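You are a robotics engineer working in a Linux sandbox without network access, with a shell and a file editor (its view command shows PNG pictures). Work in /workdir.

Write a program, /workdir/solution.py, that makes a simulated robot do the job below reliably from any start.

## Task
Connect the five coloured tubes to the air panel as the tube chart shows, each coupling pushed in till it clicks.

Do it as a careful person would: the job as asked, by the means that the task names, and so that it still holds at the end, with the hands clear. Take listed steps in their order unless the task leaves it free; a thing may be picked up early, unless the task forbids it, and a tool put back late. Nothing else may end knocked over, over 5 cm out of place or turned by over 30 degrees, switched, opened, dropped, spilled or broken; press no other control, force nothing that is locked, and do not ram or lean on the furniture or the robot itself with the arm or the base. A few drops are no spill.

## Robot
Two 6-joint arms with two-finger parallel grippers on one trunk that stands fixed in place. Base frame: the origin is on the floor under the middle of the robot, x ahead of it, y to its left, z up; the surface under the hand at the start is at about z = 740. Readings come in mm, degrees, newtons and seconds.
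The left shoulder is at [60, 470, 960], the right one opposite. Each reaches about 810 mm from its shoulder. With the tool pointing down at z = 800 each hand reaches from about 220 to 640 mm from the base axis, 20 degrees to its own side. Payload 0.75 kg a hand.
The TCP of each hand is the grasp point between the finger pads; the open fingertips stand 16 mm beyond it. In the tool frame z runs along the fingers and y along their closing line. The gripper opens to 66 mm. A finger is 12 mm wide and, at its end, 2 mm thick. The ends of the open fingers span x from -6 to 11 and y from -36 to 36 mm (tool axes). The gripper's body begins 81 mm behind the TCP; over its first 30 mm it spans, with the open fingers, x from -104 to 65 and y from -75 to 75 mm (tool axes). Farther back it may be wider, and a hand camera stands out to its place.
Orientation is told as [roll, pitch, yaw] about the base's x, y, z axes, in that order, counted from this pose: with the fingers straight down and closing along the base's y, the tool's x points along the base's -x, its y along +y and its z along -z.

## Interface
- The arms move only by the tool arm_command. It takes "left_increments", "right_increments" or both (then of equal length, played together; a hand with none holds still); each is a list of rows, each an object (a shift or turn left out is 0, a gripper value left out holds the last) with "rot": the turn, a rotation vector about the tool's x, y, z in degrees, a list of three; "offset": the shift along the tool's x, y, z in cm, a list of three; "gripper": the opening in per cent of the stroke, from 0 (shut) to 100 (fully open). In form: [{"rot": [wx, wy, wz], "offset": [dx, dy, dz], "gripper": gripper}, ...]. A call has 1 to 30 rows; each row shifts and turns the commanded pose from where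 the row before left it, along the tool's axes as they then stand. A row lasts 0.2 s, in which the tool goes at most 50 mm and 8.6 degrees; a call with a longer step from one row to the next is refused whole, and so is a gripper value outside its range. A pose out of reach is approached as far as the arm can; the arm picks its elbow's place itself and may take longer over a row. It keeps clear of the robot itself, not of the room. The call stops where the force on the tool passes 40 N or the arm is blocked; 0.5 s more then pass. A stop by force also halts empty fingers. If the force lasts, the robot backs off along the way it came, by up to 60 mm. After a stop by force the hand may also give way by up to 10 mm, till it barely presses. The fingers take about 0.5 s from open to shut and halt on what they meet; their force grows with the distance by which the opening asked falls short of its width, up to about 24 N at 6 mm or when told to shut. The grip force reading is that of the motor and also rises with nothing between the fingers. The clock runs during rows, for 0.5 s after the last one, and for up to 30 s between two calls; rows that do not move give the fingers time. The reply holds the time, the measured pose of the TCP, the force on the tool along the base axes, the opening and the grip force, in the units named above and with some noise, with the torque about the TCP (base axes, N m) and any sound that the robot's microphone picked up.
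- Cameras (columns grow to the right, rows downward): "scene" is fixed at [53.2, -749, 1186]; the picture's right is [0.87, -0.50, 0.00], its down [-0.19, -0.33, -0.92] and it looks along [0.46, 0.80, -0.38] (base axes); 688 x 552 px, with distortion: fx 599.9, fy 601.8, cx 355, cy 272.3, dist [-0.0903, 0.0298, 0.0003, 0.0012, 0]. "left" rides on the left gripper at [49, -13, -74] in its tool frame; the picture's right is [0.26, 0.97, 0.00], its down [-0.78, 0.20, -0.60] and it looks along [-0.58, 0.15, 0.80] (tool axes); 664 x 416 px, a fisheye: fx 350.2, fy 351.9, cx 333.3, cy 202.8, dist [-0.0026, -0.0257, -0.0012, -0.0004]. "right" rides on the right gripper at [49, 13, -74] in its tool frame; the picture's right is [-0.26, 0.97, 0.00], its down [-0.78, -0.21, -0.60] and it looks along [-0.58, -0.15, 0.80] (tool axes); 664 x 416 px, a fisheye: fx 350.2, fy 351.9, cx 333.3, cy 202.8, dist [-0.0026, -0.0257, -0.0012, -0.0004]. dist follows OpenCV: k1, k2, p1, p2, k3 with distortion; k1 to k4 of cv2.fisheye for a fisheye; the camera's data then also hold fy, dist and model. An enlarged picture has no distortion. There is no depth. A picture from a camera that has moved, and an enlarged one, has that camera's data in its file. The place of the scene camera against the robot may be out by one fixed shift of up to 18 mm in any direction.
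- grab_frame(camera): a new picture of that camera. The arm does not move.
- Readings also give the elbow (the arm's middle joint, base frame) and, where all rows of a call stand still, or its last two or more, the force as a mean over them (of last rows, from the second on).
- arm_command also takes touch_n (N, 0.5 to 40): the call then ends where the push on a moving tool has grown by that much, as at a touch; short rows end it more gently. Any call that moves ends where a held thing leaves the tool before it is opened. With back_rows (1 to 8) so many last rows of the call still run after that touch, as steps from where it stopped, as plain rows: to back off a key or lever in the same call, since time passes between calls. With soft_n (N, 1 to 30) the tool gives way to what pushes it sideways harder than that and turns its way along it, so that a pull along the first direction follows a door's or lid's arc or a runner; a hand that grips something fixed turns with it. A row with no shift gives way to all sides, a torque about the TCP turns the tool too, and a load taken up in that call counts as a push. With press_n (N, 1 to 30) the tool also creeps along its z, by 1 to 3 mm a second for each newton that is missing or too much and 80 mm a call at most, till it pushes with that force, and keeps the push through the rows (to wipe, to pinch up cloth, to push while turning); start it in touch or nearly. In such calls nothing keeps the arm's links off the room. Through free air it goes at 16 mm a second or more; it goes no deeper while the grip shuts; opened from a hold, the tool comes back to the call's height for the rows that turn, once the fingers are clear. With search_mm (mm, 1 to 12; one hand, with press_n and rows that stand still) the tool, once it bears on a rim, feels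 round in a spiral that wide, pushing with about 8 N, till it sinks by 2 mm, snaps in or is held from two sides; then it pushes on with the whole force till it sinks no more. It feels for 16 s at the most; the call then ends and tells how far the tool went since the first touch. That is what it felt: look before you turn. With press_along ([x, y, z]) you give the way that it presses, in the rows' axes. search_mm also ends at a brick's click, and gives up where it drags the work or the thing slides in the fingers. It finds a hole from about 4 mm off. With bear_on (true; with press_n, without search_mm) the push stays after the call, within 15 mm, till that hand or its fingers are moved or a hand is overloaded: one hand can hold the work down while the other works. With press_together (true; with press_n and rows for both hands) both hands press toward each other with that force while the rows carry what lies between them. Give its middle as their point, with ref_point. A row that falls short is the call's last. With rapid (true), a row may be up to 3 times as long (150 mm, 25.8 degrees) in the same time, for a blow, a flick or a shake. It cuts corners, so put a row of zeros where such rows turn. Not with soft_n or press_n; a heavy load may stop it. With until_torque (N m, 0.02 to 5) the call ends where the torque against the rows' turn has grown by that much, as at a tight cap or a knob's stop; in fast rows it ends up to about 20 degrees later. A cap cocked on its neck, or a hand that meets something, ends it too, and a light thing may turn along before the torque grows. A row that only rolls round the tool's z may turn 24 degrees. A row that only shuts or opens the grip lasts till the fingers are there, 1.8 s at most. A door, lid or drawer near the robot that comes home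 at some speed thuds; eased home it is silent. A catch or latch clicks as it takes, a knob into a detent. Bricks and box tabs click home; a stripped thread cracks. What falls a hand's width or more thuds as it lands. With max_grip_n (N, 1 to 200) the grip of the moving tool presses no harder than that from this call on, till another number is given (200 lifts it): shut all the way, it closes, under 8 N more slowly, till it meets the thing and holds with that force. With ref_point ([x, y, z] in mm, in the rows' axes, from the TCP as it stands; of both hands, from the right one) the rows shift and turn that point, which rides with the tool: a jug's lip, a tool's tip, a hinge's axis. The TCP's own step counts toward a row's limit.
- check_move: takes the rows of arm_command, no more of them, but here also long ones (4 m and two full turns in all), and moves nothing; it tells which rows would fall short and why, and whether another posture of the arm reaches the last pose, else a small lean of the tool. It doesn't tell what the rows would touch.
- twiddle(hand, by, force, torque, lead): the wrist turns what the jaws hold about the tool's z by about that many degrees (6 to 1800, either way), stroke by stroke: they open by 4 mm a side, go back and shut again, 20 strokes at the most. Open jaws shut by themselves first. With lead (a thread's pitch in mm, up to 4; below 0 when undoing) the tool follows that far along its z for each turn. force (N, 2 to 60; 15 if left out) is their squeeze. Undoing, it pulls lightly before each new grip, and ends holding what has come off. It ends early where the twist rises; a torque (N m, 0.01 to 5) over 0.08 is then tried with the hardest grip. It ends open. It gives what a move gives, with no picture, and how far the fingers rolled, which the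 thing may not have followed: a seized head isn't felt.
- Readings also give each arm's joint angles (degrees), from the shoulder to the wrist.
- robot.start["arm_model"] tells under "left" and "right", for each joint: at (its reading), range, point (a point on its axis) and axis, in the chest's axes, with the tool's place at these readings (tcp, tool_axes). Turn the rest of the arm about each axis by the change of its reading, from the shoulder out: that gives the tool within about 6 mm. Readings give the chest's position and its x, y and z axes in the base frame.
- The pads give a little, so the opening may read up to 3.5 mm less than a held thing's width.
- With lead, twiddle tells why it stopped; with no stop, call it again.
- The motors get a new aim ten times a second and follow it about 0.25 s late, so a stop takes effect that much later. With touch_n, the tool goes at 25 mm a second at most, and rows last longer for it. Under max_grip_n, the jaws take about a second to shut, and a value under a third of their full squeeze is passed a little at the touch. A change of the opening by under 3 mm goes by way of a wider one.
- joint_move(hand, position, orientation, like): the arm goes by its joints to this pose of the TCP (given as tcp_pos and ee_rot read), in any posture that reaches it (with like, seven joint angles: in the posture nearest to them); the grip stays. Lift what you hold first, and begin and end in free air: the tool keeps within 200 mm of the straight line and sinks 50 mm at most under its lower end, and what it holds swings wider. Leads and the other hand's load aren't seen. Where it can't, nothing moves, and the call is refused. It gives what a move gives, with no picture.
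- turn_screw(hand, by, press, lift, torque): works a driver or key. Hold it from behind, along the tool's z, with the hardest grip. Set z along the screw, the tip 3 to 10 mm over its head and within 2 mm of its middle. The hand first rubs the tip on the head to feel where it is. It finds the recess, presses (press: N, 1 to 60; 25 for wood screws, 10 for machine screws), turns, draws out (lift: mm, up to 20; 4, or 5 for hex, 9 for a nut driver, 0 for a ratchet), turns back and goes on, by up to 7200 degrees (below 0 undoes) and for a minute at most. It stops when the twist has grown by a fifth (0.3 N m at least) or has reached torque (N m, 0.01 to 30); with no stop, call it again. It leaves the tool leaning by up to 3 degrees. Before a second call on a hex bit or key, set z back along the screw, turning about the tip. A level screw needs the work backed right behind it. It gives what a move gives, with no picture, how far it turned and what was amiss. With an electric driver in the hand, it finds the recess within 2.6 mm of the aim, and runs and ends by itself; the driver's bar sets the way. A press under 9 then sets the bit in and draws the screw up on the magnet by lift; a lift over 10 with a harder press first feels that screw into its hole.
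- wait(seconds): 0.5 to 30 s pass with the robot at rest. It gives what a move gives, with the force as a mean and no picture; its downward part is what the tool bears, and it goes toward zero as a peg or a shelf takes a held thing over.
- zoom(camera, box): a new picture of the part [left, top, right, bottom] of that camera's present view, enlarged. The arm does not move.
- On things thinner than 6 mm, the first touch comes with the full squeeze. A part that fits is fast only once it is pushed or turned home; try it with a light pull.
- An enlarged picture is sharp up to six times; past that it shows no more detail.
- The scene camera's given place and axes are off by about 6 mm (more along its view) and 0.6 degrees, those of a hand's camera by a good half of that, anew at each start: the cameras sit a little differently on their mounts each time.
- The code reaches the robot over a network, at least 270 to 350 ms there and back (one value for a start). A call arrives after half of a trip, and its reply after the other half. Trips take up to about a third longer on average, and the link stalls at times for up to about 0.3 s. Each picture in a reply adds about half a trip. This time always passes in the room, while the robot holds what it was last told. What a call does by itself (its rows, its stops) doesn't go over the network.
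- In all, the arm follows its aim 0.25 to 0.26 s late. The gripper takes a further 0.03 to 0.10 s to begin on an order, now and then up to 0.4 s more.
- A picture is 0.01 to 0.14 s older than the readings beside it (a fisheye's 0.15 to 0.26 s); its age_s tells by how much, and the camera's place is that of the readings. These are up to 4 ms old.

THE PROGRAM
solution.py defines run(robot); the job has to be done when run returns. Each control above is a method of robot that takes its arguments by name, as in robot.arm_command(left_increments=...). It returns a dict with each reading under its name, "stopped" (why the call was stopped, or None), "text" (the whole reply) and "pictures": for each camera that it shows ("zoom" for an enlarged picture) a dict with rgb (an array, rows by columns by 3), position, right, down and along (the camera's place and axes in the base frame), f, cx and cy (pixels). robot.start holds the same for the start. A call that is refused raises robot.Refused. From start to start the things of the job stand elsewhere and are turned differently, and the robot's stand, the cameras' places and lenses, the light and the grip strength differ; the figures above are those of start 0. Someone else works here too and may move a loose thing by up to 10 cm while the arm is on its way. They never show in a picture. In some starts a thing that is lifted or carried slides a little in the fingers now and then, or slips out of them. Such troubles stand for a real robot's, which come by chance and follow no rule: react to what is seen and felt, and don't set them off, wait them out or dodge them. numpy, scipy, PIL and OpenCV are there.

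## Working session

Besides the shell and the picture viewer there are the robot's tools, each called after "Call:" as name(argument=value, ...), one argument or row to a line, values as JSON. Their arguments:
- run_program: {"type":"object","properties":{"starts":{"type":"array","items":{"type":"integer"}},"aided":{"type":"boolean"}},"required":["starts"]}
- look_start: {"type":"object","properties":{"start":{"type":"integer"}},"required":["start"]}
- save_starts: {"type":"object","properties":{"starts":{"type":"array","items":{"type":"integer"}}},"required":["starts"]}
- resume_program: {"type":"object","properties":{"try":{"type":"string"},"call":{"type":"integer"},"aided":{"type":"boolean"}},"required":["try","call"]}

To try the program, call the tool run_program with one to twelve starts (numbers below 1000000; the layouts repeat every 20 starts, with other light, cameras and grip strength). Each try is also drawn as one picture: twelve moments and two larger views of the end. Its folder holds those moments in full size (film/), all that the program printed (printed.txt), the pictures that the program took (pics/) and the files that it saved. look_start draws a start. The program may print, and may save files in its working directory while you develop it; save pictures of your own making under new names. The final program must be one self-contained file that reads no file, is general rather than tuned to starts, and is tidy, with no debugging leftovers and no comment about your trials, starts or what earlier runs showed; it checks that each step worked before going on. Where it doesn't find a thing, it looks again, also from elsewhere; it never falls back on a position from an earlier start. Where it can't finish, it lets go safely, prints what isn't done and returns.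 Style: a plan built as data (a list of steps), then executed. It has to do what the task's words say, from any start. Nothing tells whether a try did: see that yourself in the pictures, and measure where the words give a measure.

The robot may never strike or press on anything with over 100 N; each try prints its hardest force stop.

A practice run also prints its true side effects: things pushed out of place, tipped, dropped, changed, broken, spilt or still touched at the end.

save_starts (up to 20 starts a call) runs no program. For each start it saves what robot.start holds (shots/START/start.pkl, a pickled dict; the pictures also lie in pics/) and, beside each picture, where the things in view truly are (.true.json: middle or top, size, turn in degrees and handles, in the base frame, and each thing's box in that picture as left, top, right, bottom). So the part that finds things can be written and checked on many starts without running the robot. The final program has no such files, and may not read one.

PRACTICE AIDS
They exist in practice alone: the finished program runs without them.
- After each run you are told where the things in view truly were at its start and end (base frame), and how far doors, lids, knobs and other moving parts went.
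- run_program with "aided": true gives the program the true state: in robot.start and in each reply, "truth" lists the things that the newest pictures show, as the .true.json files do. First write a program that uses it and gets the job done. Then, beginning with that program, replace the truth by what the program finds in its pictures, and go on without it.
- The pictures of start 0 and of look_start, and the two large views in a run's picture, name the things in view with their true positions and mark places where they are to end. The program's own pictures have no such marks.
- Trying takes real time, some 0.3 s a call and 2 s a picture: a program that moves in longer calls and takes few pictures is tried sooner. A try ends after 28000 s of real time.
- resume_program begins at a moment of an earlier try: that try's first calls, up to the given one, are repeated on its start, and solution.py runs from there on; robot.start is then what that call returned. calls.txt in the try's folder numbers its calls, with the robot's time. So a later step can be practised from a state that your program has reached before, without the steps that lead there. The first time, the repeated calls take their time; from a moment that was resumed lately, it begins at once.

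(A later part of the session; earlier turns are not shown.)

Call:
run_program(
  starts=[300610,300671,300732,300793,300854,300915,300976,301037,301098,301159],
  aided=false,
)

```text
start 300610: the program ran to its end; ended at 907 s after 570 calls; force stops 0; side effects: none; picture: runs/054_start300610/film.png
truly, at the start (base frame, mm): blue tube middle [348.0, 34.0, 744.0]; blue coupling middle [437.0, 97.0, 748.0], turned -76.0 degrees; blue coupling middle [456.0, 19.0, 748.0], turned -76.0 degrees; yellow tube middle [324.0, -164.0, 747.0]; yellow coupling middle [418.0, -108.0, 749.0], turned -80.0 degrees; yellow coupling middle [431.0, -193.0, 748.0], turned -84.0 degrees; green tube middle [409.0, 232.0, 744.0]; green coupling middle [517.0, 219.0, 748.0], turned -118.0 degrees; green coupling middle [479.0, 149.0, 748.0], turned -118.0 degrees; red tube middle [370.0, -359.0, 744.0]; red coupling middle [474.0, -392.0, 748.0], turned -129.0 degrees; red coupling middle [423.0, -454.0, 748.0], turned -129.0 degrees; black tube middle [381.0, -97.0, 744.0]; black coupling middle [480.0, -45.0, 748.0], turned -83.0 degrees; black coupling middle [484.0, -126.0, 748.0], turned -82.0 degrees
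truly, at the end (base frame, mm): blue tube middle [439.0, 91.0, 769.0]; blue coupling middle [538.0, 147.0, 780.0], turned -89.0 degrees; blue coupling middle [538.0, 37.0, 780.0], turned -90.0 degrees; yellow tube middle [439.0, 37.0, 768.0]; yellow coupling middle [538.0, 93.0, 780.0], turned -91.0 degrees; yellow coupling middle [538.0, -18.0, 780.0], turned -90.0 degrees; green tube middle [443.0, -155.0, 770.0]; green coupling middle [538.0, -73.0, 780.0], turned -90.0 degrees; green coupling middle [538.0, -237.0, 780.0], turned -91.0 degrees; red tube middle [454.0, -212.0, 778.0]; red coupling middle [538.0, -292.0, 780.0], turned -93.0 degrees; red coupling middle [537.0, -128.0, 780.0], turned -88.0 degrees; black tube middle [444.0, -265.0, 762.0]; black coupling middle [537.0, -183.0, 780.0], turned -89.0 degrees; black coupling middle [537.0, -347.0, 780.0], turned -91.0 degrees
black tube: clicked into COUNTER IN
black tube: clicked into MIXER OUT
yellow tube: clicked into DRYER OUT
yellow tube: clicked into FILTER IN
blue tube: clicked into AIR OUT
blue tube: clicked into DRYER IN
green tube: clicked into METER IN
green tube: clicked into FILTER OUT
red tube: clicked into METER OUT
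red tube: clicked into MIXER IN
All five tubes are connected.

start 300671: the program ran to its end; ended at 855 s after 550 calls; force stops 0; side effects: none; picture: runs/054_start300671/film.png
truly, at the start (base frame, mm): blue tube middle [438.0, 266.0, 751.0]; blue coupling middle [523.0, 191.0, 749.0], turned -153.0 degrees; blue coupling middle [429.0, 154.0, 749.0], turned -162.0 degrees; yellow tube middle [397.0, -12.0, 744.0]; yellow coupling middle [505.0, -1.0, 748.0], turned -106.0 degrees; yellow coupling middle [483.0, -78.0, 748.0], turned -106.0 degrees; green tube middle [397.0, 276.0, 744.0]; green coupling middle [456.0, 364.0, 748.0], turned -57.0 degrees; green coupling middle [504.0, 303.0, 748.0], turned -56.0 degrees; red tube middle [333.0, -167.0, 744.0]; red coupling middle [442.0, -159.0, 748.0], turned -108.0 degrees; red coupling middle [417.0, -235.0, 748.0], turned -108.0 degrees; black tube middle [347.0, 59.0, 746.0]; black coupling middle [456.0, 46.0, 748.0], turned -117.0 degrees; black coupling middle [418.0, -21.0, 749.0], turned -116.0 degrees
truly, at the end (base frame, mm): blue tube middle [439.0, 193.0, 768.0]; blue coupling middle [538.0, 247.0, 780.0], turned -90.0 degrees; blue coupling middle [538.0, 138.0, 780.0], turned -90.0 degrees; yellow tube middle [438.0, 138.0, 771.0]; yellow coupling middle [538.0, 192.0, 780.0], turned -90.0 degrees; yellow coupling middle [538.0, 82.0, 780.0], turned -90.0 degrees; green tube middle [444.0, -55.0, 765.0]; green coupling middle [538.0, 27.0, 780.0], turned -89.0 degrees; green coupling middle [538.0, -137.0, 780.0], turned -91.0 degrees; red tube middle [454.0, -114.0, 780.0]; red coupling middle [538.0, -192.0, 780.0], turned -92.0 degrees; red coupling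 middle [538.0, -28.0, 780.0], turned -88.0 degrees; black tube middle [443.0, -163.0, 767.0]; black coupling middle [538.0, -83.0, 780.0], turned -89.0 degrees; black coupling middle [538.0, -247.0, 780.0], turned -91.0 degrees
blue tube: clicked into DRYER IN
blue tube: clicked into AIR OUT
yellow tube: clicked into DRYER OUT
yellow tube: clicked into FILTER IN
green tube: clicked into METER IN
green tube: clicked into FILTER OUT
black tube: clicked into MIXER OUT
black tube: clicked into COUNTER IN
red tube: clicked into METER OUT
red tube: clicked into MIXER IN
All five tubes are connected.

start 300732: the program ran to its end; ended at 849 s after 554 calls; force stops 0; side effects: none; picture: runs/054_start300732/film.png
truly, at the start (base frame, mm): blue tube middle [392.0, 104.0, 744.0]; blue coupling middle [476.0, 174.0, 748.0], turned -72.0 degrees; blue coupling middle [501.0, 98.0, 748.0], turned -72.0 degrees; yellow tube middle [381.0, -158.0, 744.0]; yellow coupling middle [478.0, -108.0, 748.0], turned -84.0 degrees; yellow coupling middle [486.0, -187.0, 748.0], turned -84.0 degrees; green tube middle [435.0, 303.0, 744.0]; green coupling middle [498.0, 392.0, 748.0], turned -57.0 degrees; green coupling middle [542.0, 325.0, 748.0], turned -57.0 degrees; red tube middle [421.0, -383.0, 744.0]; red coupling middle [511.0, -322.0, 748.0], turned -77.0 degrees; red coupling middle [529.0, -400.0, 748.0], turned -77.0 degrees; black tube middle [355.0, -3.0, 744.0]; black coupling middle [455.0, 39.0, 748.0], turned -89.0 degrees; black coupling middle [456.0, -41.0, 748.0], turned -89.0 degrees
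truly, at the end (base frame, mm): blue tube middle [438.0, 193.0, 768.0]; blue coupling middle [537.0, 247.0, 780.0], turned -90.0 degrees; blue coupling middle [538.0, 137.0, 780.0], turned -90.0 degrees; yellow tube middle [438.0, 137.0, 770.0]; yellow coupling middle [538.0, 192.0, 780.0], turned -90.0 degrees; yellow coupling middle [538.0, 82.0, 780.0], turned -90.0 degrees; green tube middle [444.0, -55.0, 764.0]; green coupling middle [537.0, 27.0, 780.0], turned -89.0 degrees; green coupling middle [538.0, -137.0, 780.0], turned -91.0 degrees; red tube middle [455.0, -112.0, 781.0]; red coupling middle [537.0, -192.0, 780.0], turned -93.0 degrees; red coupling middle [538.0, -28.0, 780.0], turned -89.0 degrees; black tube middle [444.0, -162.0, 766.0]; black coupling middle [538.0, -83.0, 780.0], turned -89.0 degrees; black coupling middle [538.0, -247.0, 780.0], turned -91.0 degrees
blue tube: clicked into DRYER IN
blue tube: clicked into AIR OUT
yellow tube: clicked into DRYER OUT
yellow tube: clicked into FILTER IN
green tube: clicked into METER IN
green tube: clicked into FILTER OUT
black tube: clicked into MIXER OUT
black tube: clicked into COUNTER IN
red tube: clicked into METER OUT
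red tube: clicked into MIXER IN
All five tubes are connected.

start 300793: the program ran to its end; ended at 858 s after 536 calls; force stops 0; side effects: none; picture: runs/054_start300793/film.png
truly, at the start (base frame, mm): blue tube middle [262.0, 2.0, 744.0]; blue coupling middle [365.0, 39.0, 748.0], turned -92.0 degrees; blue coupling middle [363.0, -41.0, 748.0], turned -91.0 degrees; yellow tube middle [313.0, -220.0, 744.0]; yellow coupling middle [402.0, -157.0, 748.0], turned -76.0 degrees; yellow coupling middle [421.0, -234.0, 748.0], turned -76.0 degrees; green tube middle [307.0, 279.0, 744.0]; green coupling middle [414.0, 301.0, 748.0], turned -100.0 degrees; green coupling middle [400.0, 222.0, 748.0], turned -100.0 degrees; red tube middle [284.0, -404.0, 744.0]; red coupling middle [372.0, -339.0, 748.0], turned -75.0 degrees; red coupling middle [392.0, -417.0, 748.0], turned -75.0 degrees; black tube middle [345.0, 3.0, 749.0]; black coupling middle [448.0, 24.0, 748.0], turned -102.0 degrees; black coupling middle [433.0, -55.0, 748.0], turned -101.0 degrees; tube chart middle [756.0, -5.0, 903.0], turned -91.0 degrees
truly, at the end (base frame, mm): blue tube middle [388.0, 143.0, 769.0]; blue coupling middle [488.0, 198.0, 780.0], turned -90.0 degrees; blue coupling middle [488.0, 88.0, 780.0], turned -90.0 degrees; yellow tube middle [388.0, 88.0, 770.0]; yellow coupling middle [488.0, 143.0, 780.0], turned -90.0 degrees; yellow coupling middle [488.0, 33.0, 780.0], turned -90.0 degrees; green tube middle [394.0, -105.0, 765.0]; green coupling middle [488.0, -22.0, 780.0], turned -89.0 degrees; green coupling middle [488.0, -187.0, 780.0], turned -91.0 degrees; red tube middle [405.0, -164.0, 784.0]; red coupling middle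 [488.0, -242.0, 780.0], turned -92.0 degrees; red coupling middle [488.0, -78.0, 780.0], turned -88.0 degrees; black tube middle [396.0, -214.0, 769.0]; black coupling middle [488.0, -133.0, 780.0], turned -89.0 degrees; black coupling middle [488.0, -297.0, 780.0], turned -92.0 degrees
blue tube: clicked into DRYER IN
blue tube: clicked into AIR OUT
yellow tube: clicked into DRYER OUT
yellow tube: clicked into FILTER IN
green tube: clicked into METER IN
green tube: clicked into FILTER OUT
black tube: clicked into MIXER OUT
black tube: clicked into COUNTER IN
red tube: clicked into METER OUT
red tube: clicked into MIXER IN
All five tubes are connected.

start 300854: the program ran to its end; ended at 861 s after 542 calls; force stops 0; side effects: none; picture: runs/054_start300854/film.png
truly, at the start (base frame, mm): blue tube middle [277.0, 40.0, 747.0]; blue coupling middle [381.0, 83.0, 748.0], turned -90.0 degrees; blue coupling middle [374.0, -19.0, 749.0], turned -100.0 degrees; yellow tube middle [385.0, -134.0, 744.0]; yellow coupling middle [478.0, -77.0, 748.0], turned -80.0 degrees; yellow coupling middle [492.0, -156.0, 748.0], turned -80.0 degrees; green tube middle [400.0, 308.0, 744.0]; green coupling middle [503.0, 345.0, 748.0], turned -92.0 degrees; green coupling middle [500.0, 265.0, 748.0], turned -92.0 degrees; red tube middle [433.0, -377.0, 744.0]; red coupling middle [514.0, -304.0, 748.0], turned -70.0 degrees; red coupling middle [542.0, -379.0, 748.0], turned -70.0 degrees; black tube middle [339.0, 4.0, 744.0]; black coupling middle [440.0, 44.0, 748.0], turned -91.0 degrees; black coupling middle [439.0, -36.0, 748.0], turned -89.0 degrees
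truly, at the end (base frame, mm): blue tube middle [438.0, 193.0, 767.0]; blue coupling middle [538.0, 248.0, 780.0], turned -90.0 degrees; blue coupling middle [537.0, 138.0, 780.0], turned -89.0 degrees; yellow tube middle [439.0, 138.0, 769.0]; yellow coupling middle [538.0, 193.0, 780.0], turned -90.0 degrees; yellow coupling middle [538.0, 83.0, 780.0], turned -90.0 degrees; green tube middle [443.0, -55.0, 766.0]; green coupling middle [538.0, 27.0, 780.0], turned -89.0 degrees; green coupling middle [538.0, -137.0, 780.0], turned -91.0 degrees; red tube middle [455.0, -114.0, 780.0]; red coupling middle [539.0, -192.0, 780.0], turned -91.0 degrees; red coupling middle [538.0, -28.0, 780.0], turned -89.0 degrees; black tube middle [443.0, -163.0, 767.0]; black coupling middle [538.0, -83.0, 780.0], turned -89.0 degrees; black coupling middle [538.0, -247.0, 780.0], turned -91.0 degrees
blue tube: clicked into DRYER IN
blue tube: clicked into AIR OUT
yellow tube: clicked into DRYER OUT
yellow tube: clicked into FILTER IN
green tube: clicked into METER IN
green tube: clicked into FILTER OUT
black tube: clicked into MIXER OUT
black tube: clicked into COUNTER IN
red tube: clicked into METER OUT
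red tube: clicked into MIXER IN
All five tubes are connected.

start 300915: the program ran to its end; ended at 882 s after 578 calls; force stops 0; side effects: none; picture: runs/054_start300915/film.png
truly, at the start (base frame, mm): blue tube middle [321.0, 74.0, 744.0]; blue coupling middle [380.0, 166.0, 748.0], turned -55.0 degrees; blue coupling middle [428.0, 99.0, 748.0], turned -55.0 degrees; yellow tube middle [337.0, -211.0, 744.0]; yellow coupling middle [399.0, -122.0, 748.0], turned -56.0 degrees; yellow coupling middle [444.0, -188.0, 748.0], turned -56.0 degrees; green tube middle [278.0, 315.0, 744.0]; green coupling middle [384.0, 340.0, 748.0], turned -98.0 degrees; green coupling middle [372.0, 261.0, 748.0], turned -98.0 degrees; red tube middle [316.0, -327.0, 744.0]; red coupling middle [412.0, -275.0, 748.0], turned -83.0 degrees; red coupling middle [421.0, -354.0, 748.0], turned -83.0 degrees; black tube middle [305.0, -76.0, 749.0]; black coupling middle [400.0, -58.0, 750.0], turned 118.0 degrees; black coupling middle [399.0, -83.0, 749.0], turned 69.0 degrees; tube chart middle [748.0, 44.0, 903.0], turned -81.0 degrees
truly, at the end (base frame, mm): blue tube middle [387.0, 194.0, 769.0]; blue coupling middle [487.0, 247.0, 780.0], turned -89.0 degrees; blue coupling middle [487.0, 138.0, 780.0], turned -91.0 degrees; yellow tube middle [387.0, 137.0, 771.0]; yellow coupling middle [487.0, 192.0, 780.0], turned -89.0 degrees; yellow coupling middle [488.0, 83.0, 780.0], turned -91.0 degrees; green tube middle [392.0, -55.0, 769.0]; green coupling middle [488.0, 27.0, 780.0], turned -89.0 degrees; green coupling middle [487.0, -137.0, 780.0], turned -90.0 degrees; red tube middle [407.0, -107.0, 769.0]; red coupling middle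 [487.0, -192.0, 780.0], turned -93.0 degrees; red coupling middle [488.0, -28.0, 780.0], turned -89.0 degrees; black tube middle [406.0, -165.0, 777.0]; black coupling middle [488.0, -83.0, 780.0], turned 91.0 degrees; black coupling middle [488.0, -247.0, 780.0], turned 89.0 degrees
blue tube: clicked into DRYER IN
blue tube: clicked into AIR OUT
yellow tube: clicked into DRYER OUT
yellow tube: clicked into FILTER IN
green tube: clicked into FILTER OUT
green tube: clicked into METER IN
red tube: clicked into METER OUT
red tube: clicked into MIXER IN
black tube: the hand has no room at the coupling
black tube: clicked into COUNTER IN
black tube: clicked into MIXER OUT
All five tubes are connected.

start 300976: the program ran to its end; ended at 885 s after 558 calls; force stops 0; side effects: none; picture: runs/054_start300976/film.png
truly, at the start (base frame, mm): blue tube middle [293.0, 91.0, 744.0]; blue coupling middle [393.0, 135.0, 748.0], turned -88.0 degrees; blue coupling middle [396.0, 55.0, 748.0], turned -87.0 degrees; yellow tube middle [296.0, -216.0, 749.0]; yellow coupling middle [393.0, -205.0, 750.0], turned 113.0 degrees; yellow coupling middle [390.0, -230.0, 749.0], turned 65.0 degrees; green tube middle [371.0, 291.0, 744.0]; green coupling middle [480.0, 290.0, 748.0], turned -112.0 degrees; green coupling middle [450.0, 216.0, 748.0], turned -112.0 degrees; red tube middle [348.0, -291.0, 744.0]; red coupling middle [455.0, -275.0, 748.0], turned -103.0 degrees; red coupling middle [437.0, -352.0, 748.0], turned -103.0 degrees; black tube middle [315.0, -94.0, 744.0]; black coupling middle [398.0, -28.0, 748.0], turned -73.0 degrees; black coupling middle [421.0, -89.0, 748.0], turned -66.0 degrees; tube chart middle [736.0, 34.0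, 903.0], turned -89.0 degrees
truly, at the end (base frame, mm): blue tube middle [388.0, 143.0, 769.0]; blue coupling middle [488.0, 197.0, 780.0], turned -90.0 degrees; blue coupling middle [488.0, 88.0, 780.0], turned -90.0 degrees; yellow tube middle [388.0, 86.0, 776.0]; yellow coupling middle [488.0, 32.0, 780.0], turned 91.0 degrees; yellow coupling middle [488.0, 142.0, 780.0], turned 90.0 degrees; green tube middle [393.0, -105.0, 769.0]; green coupling middle [488.0, -23.0, 780.0], turned -89.0 degrees; green coupling middle [488.0, -187.0, 780.0], turned -91.0 degrees; red tube middle [406.0, -159.0, 771.0]; red coupling middle [488.0, -242.0, 780.0], turned -93.0 degrees; red coupling middle [488.0, -78.0, 780.0], turned -89.0 degrees; black tube middle [404.0, -216.0, 772.0]; black coupling middle [488.0, -297.0, 780.0], turned -91.0 degrees; black coupling middle [488.0, -133.0, 780.0], turned -88.0 degrees
blue tube: clicked into DRYER IN
blue tube: clicked into AIR OUT
yellow tube: clicked into DRYER OUT
yellow tube: clicked into FILTER IN
green tube: clicked into FILTER OUT
green tube: clicked into METER IN
red tube: clicked into METER OUT
red tube: clicked into MIXER IN
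black tube: clicked into COUNTER IN
black tube: clicked into MIXER OUT
All five tubes are connected.

start 301037: the program ran to its end; ended at 951 s after 576 calls; force stops 0; side effects: none; picture: runs/054_start301037/film.png
truly, at the start (base frame, mm): blue tube middle [383.0, 42.0, 744.0]; blue coupling middle [482.0, 88.0, 748.0], turned -86.0 degrees; blue coupling middle [487.0, 9.0, 748.0], turned -86.0 degrees; yellow tube middle [340.0, -243.0, 744.0]; yellow coupling middle [441.0, -203.0, 748.0], turned -90.0 degrees; yellow coupling middle [441.0, -283.0, 748.0], turned -90.0 degrees; green tube middle [338.0, 174.0, 744.0]; green coupling middle [435.0, 224.0, 748.0], turned -84.0 degrees; green coupling middle [443.0, 144.0, 748.0], turned -84.0 degrees; red tube middle [298.0, -406.0, 744.0]; red coupling middle [381.0, -335.0, 748.0], turned -71.0 degrees; red coupling middle [406.0, -411.0, 748.0], turned -71.0 degrees; black tube middle [352.0, -82.0, 744.0]; black coupling middle [460.0, -72.0, 748.0], turned -106.0 degrees; black coupling middle [438.0, -148.0, 748.0], turned -106.0 degrees
truly, at the end (base frame, mm): blue tube middle [438.0, 92.0, 770.0]; blue coupling middle [538.0, 148.0, 780.0], turned -90.0 degrees; blue coupling middle [538.0, 38.0, 780.0], turned -90.0 degrees; yellow tube middle [438.0, 38.0, 768.0]; yellow coupling middle [538.0, 92.0, 780.0], turned -89.0 degrees; yellow coupling middle [537.0, -17.0, 780.0], turned -91.0 degrees; green tube middle [442.0, -155.0, 771.0]; green coupling middle [538.0, -73.0, 780.0], turned -90.0 degrees; green coupling middle [538.0, -237.0, 780.0], turned -90.0 degrees; red tube middle [452.0, -213.0, 778.0]; red coupling middle [538.0, -292.0, 780.0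], turned -92.0 degrees; red coupling middle [538.0, -128.0, 780.0], turned -89.0 degrees; black tube middle [444.0, -263.0, 763.0]; black coupling middle [538.0, -183.0, 780.0], turned -89.0 degrees; black coupling middle [538.0, -347.0, 780.0], turned -91.0 degrees
black tube: clicked into MIXER OUT
black tube: clicked into COUNTER IN
yellow tube: clicked into DRYER OUT
yellow tube: clicked into FILTER IN
blue tube: clicked into AIR OUT
blue tube: clicked into DRYER IN
green tube: clicked into METER IN
green tube: clicked into FILTER OUT
red tube: clicked into METER OUT
red tube: clicked into MIXER IN
All five tubes are connected.

start 301098: the program ran to its end; ended at 933 s after 595 calls; force stops 0; side effects: none; picture: runs/054_start301098/film.png
truly, at the start (base frame, mm): blue tube middle [366.0, 13.0, 744.0]; blue coupling middle [459.0, 70.0, 748.0], turned -80.0 degrees; blue coupling middle [472.0, -9.0, 748.0], turned -80.0 degrees; yellow tube middle [331.0, -352.0, 745.0]; yellow coupling middle [390.0, -262.0, 748.0], turned -55.0 degrees; yellow coupling middle [437.0, -325.0, 748.0], turned -54.0 degrees; green tube middle [431.0, 191.0, 744.0]; green coupling middle [521.0, 251.0, 748.0], turned -78.0 degrees; green coupling middle [538.0, 173.0, 748.0], turned -78.0 degrees; red tube middle [322.0, -513.0, 744.0]; red coupling middle [394.0, -430.0, 748.0], turned -62.0 degrees; red coupling middle [431.0, -501.0, 748.0], turned -62.0 degrees; black tube middle [391.0, -243.0, 744.0]; black coupling middle [471.0, -170.0, 748.0], turned -69.0 degrees; black coupling middle [499.0, -245.0, 748.0], turned -69.0 degrees
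truly, at the end (base frame, mm): blue tube middle [449.0, 44.0, 773.0]; blue coupling middle [538.0, -11.0, 780.0], turned -94.0 degrees; blue coupling middle [538.0, 97.0, 780.0], turned -88.0 degrees; yellow tube middle [439.0, -14.0, 765.0]; yellow coupling middle [538.0, 42.0, 780.0], turned -89.0 degrees; yellow coupling middle [538.0, -68.0, 780.0], turned -90.0 degrees; green tube middle [444.0, -207.0, 765.0]; green coupling middle [538.0, -123.0, 780.0], turned -89.0 degrees; green coupling middle [538.0, -287.0, 780.0], turned -91.0 degrees; red tube middle [453.0, -257.0, 781.0]; red coupling middle [538.0, -342.0, 780.0], turned -92.0 degrees; red coupling middle [537.0, -179.0, 780.0], turned -87.0 degrees; black tube middle [443.0, -316.0, 763.0]; black coupling middle [538.0, -233.0, 780.0], turned -89.0 degrees; black coupling middle [537.0, -397.0, 780.0], turned -91.0 degrees
black tube: clicked into MIXER OUT
black tube: clicked into COUNTER IN
green tube: clicked into METER IN
green tube: clicked into FILTER OUT
red tube: clicked into MIXER IN
red tube: holds without a click in METER OUT
red tube: may be loose in METER OUT
red tube: clicked into METER OUT
yellow tube: clicked into FILTER IN
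yellow tube: clicked into DRYER OUT
blue tube: clicked into DRYER IN
blue tube: clicked into AIR OUT
All five tubes are connected.

start 301159: the program ran to its end; ended at 848 s after 520 calls; force stops 0; side effects: none; picture: runs/054_start301159/film.png
truly, at the start (base frame, mm): blue tube middle [299.0, 187.0, 744.0]; blue coupling middle [403.0, 221.0, 748.0], turned -93.0 degrees; blue coupling middle [398.0, 141.0, 748.0], turned -93.0 degrees; yellow tube middle [295.0, -173.0, 744.0]; yellow coupling middle [366.0, -105.0, 748.0], turned -67.0 degrees; yellow coupling middle [381.0, -121.0, 748.0], turned -39.0 degrees; green tube middle [346.0, 338.0, 744.0]; green coupling middle [439.0, 394.0, 748.0], turned -81.0 degrees; green coupling middle [452.0, 315.0, 748.0], turned -81.0 degrees; red tube middle [338.0, -280.0, 744.0]; red coupling middle [443.0, -266.0, 748.0], turned -105.0 degrees; red coupling middle [431.0, -338.0, 748.0], turned -101.0 degrees; black tube middle [333.0, -21.0, 744.0]; black coupling middle [425.0, 37.0, 748.0], turned -80.0 degrees; black coupling middle [439.0, -42.0, 748.0], turned -80.0 degrees
truly, at the end (base frame, mm): blue tube middle [389.0, 193.0, 767.0]; blue coupling middle [488.0, 247.0, 780.0], turned -90.0 degrees; blue coupling middle [488.0, 138.0, 780.0], turned -90.0 degrees; yellow tube middle [388.0, 138.0, 770.0]; yellow coupling middle [488.0, 192.0, 780.0], turned -90.0 degrees; yellow coupling middle [488.0, 83.0, 780.0], turned -91.0 degrees; green tube middle [393.0, -55.0, 769.0]; green coupling middle [488.0, 27.0, 780.0], turned -89.0 degrees; green coupling middle [488.0, -137.0, 780.0], turned -90.0 degrees; red tube middle [407.0, -109.0, 770.0]; red coupling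 middle [488.0, -192.0, 780.0], turned -92.0 degrees; red coupling middle [488.0, -28.0, 780.0], turned -89.0 degrees; black tube middle [404.0, -166.0, 772.0]; black coupling middle [488.0, -247.0, 780.0], turned -91.0 degrees; black coupling middle [488.0, -83.0, 780.0], turned -89.0 degrees
blue tube: clicked into DRYER IN
blue tube: clicked into AIR OUT
yellow tube: clicked into DRYER OUT
yellow tube: clicked into FILTER IN
green tube: clicked into FILTER OUT
green tube: clicked into METER IN
red tube: clicked into METER OUT
red tube: clicked into MIXER IN
black tube: clicked into COUNTER IN
black tube: clicked into MIXER OUT
All five tubes are connected.
```

View /workdir/runs/054_start301098/film.png

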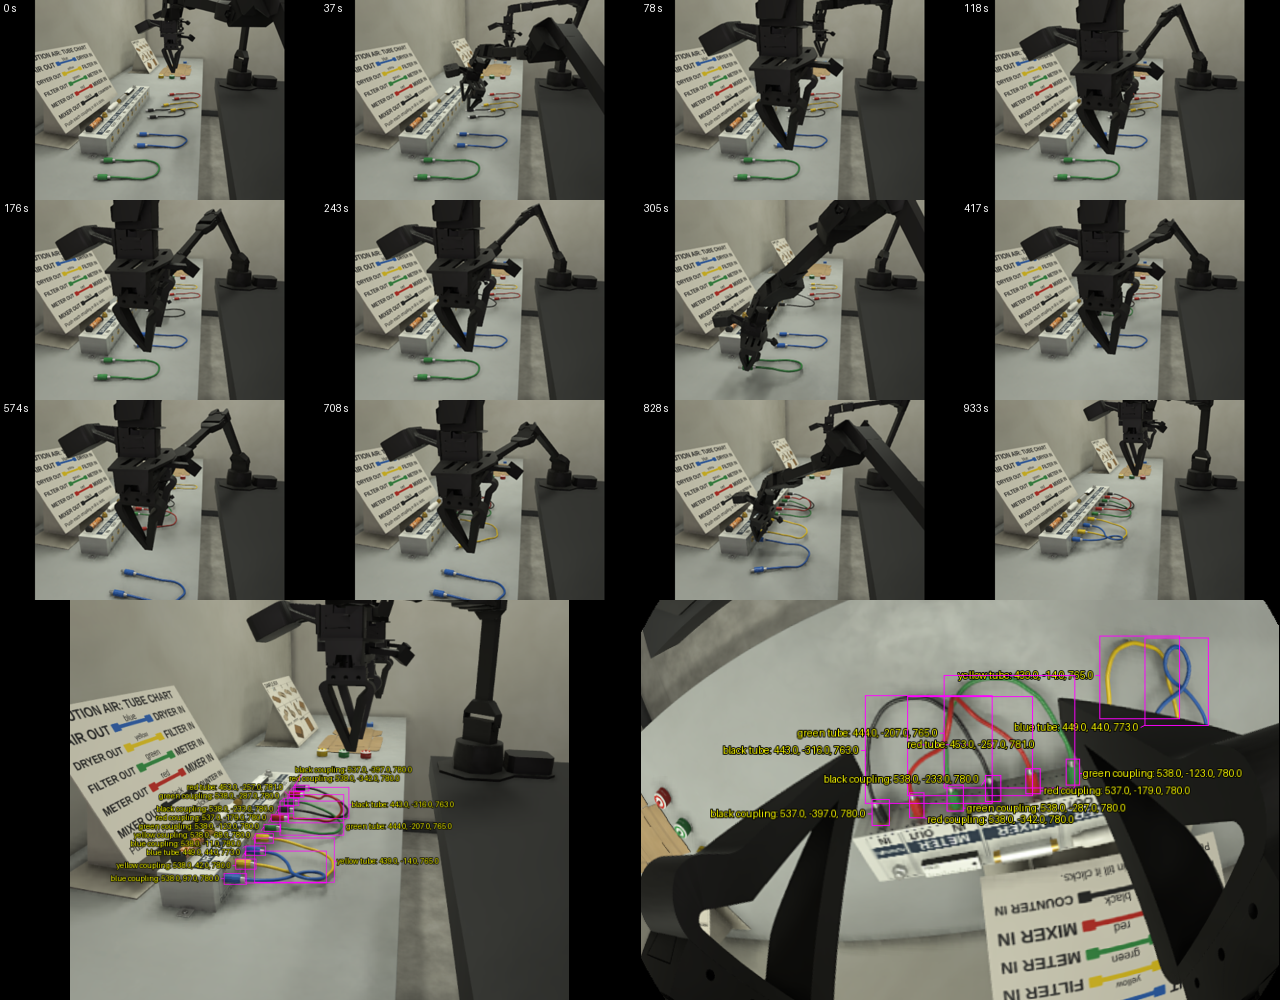

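```bash
cd /workdir; cmp solution.py dev/final_054.py && echo same; python3 -c "print([400000+81*k for k in range(10)], [(400000+81*k)%20 for k in range(10)])"; ls runs | grep -c start4000
```

```text
same
[400000, 400081, 400162, 400243, 400324, 400405, 400486, 400567, 400648, 400729] [0, 1, 2, 3, 4, 5, 6, 7, 8, 9]
0
```

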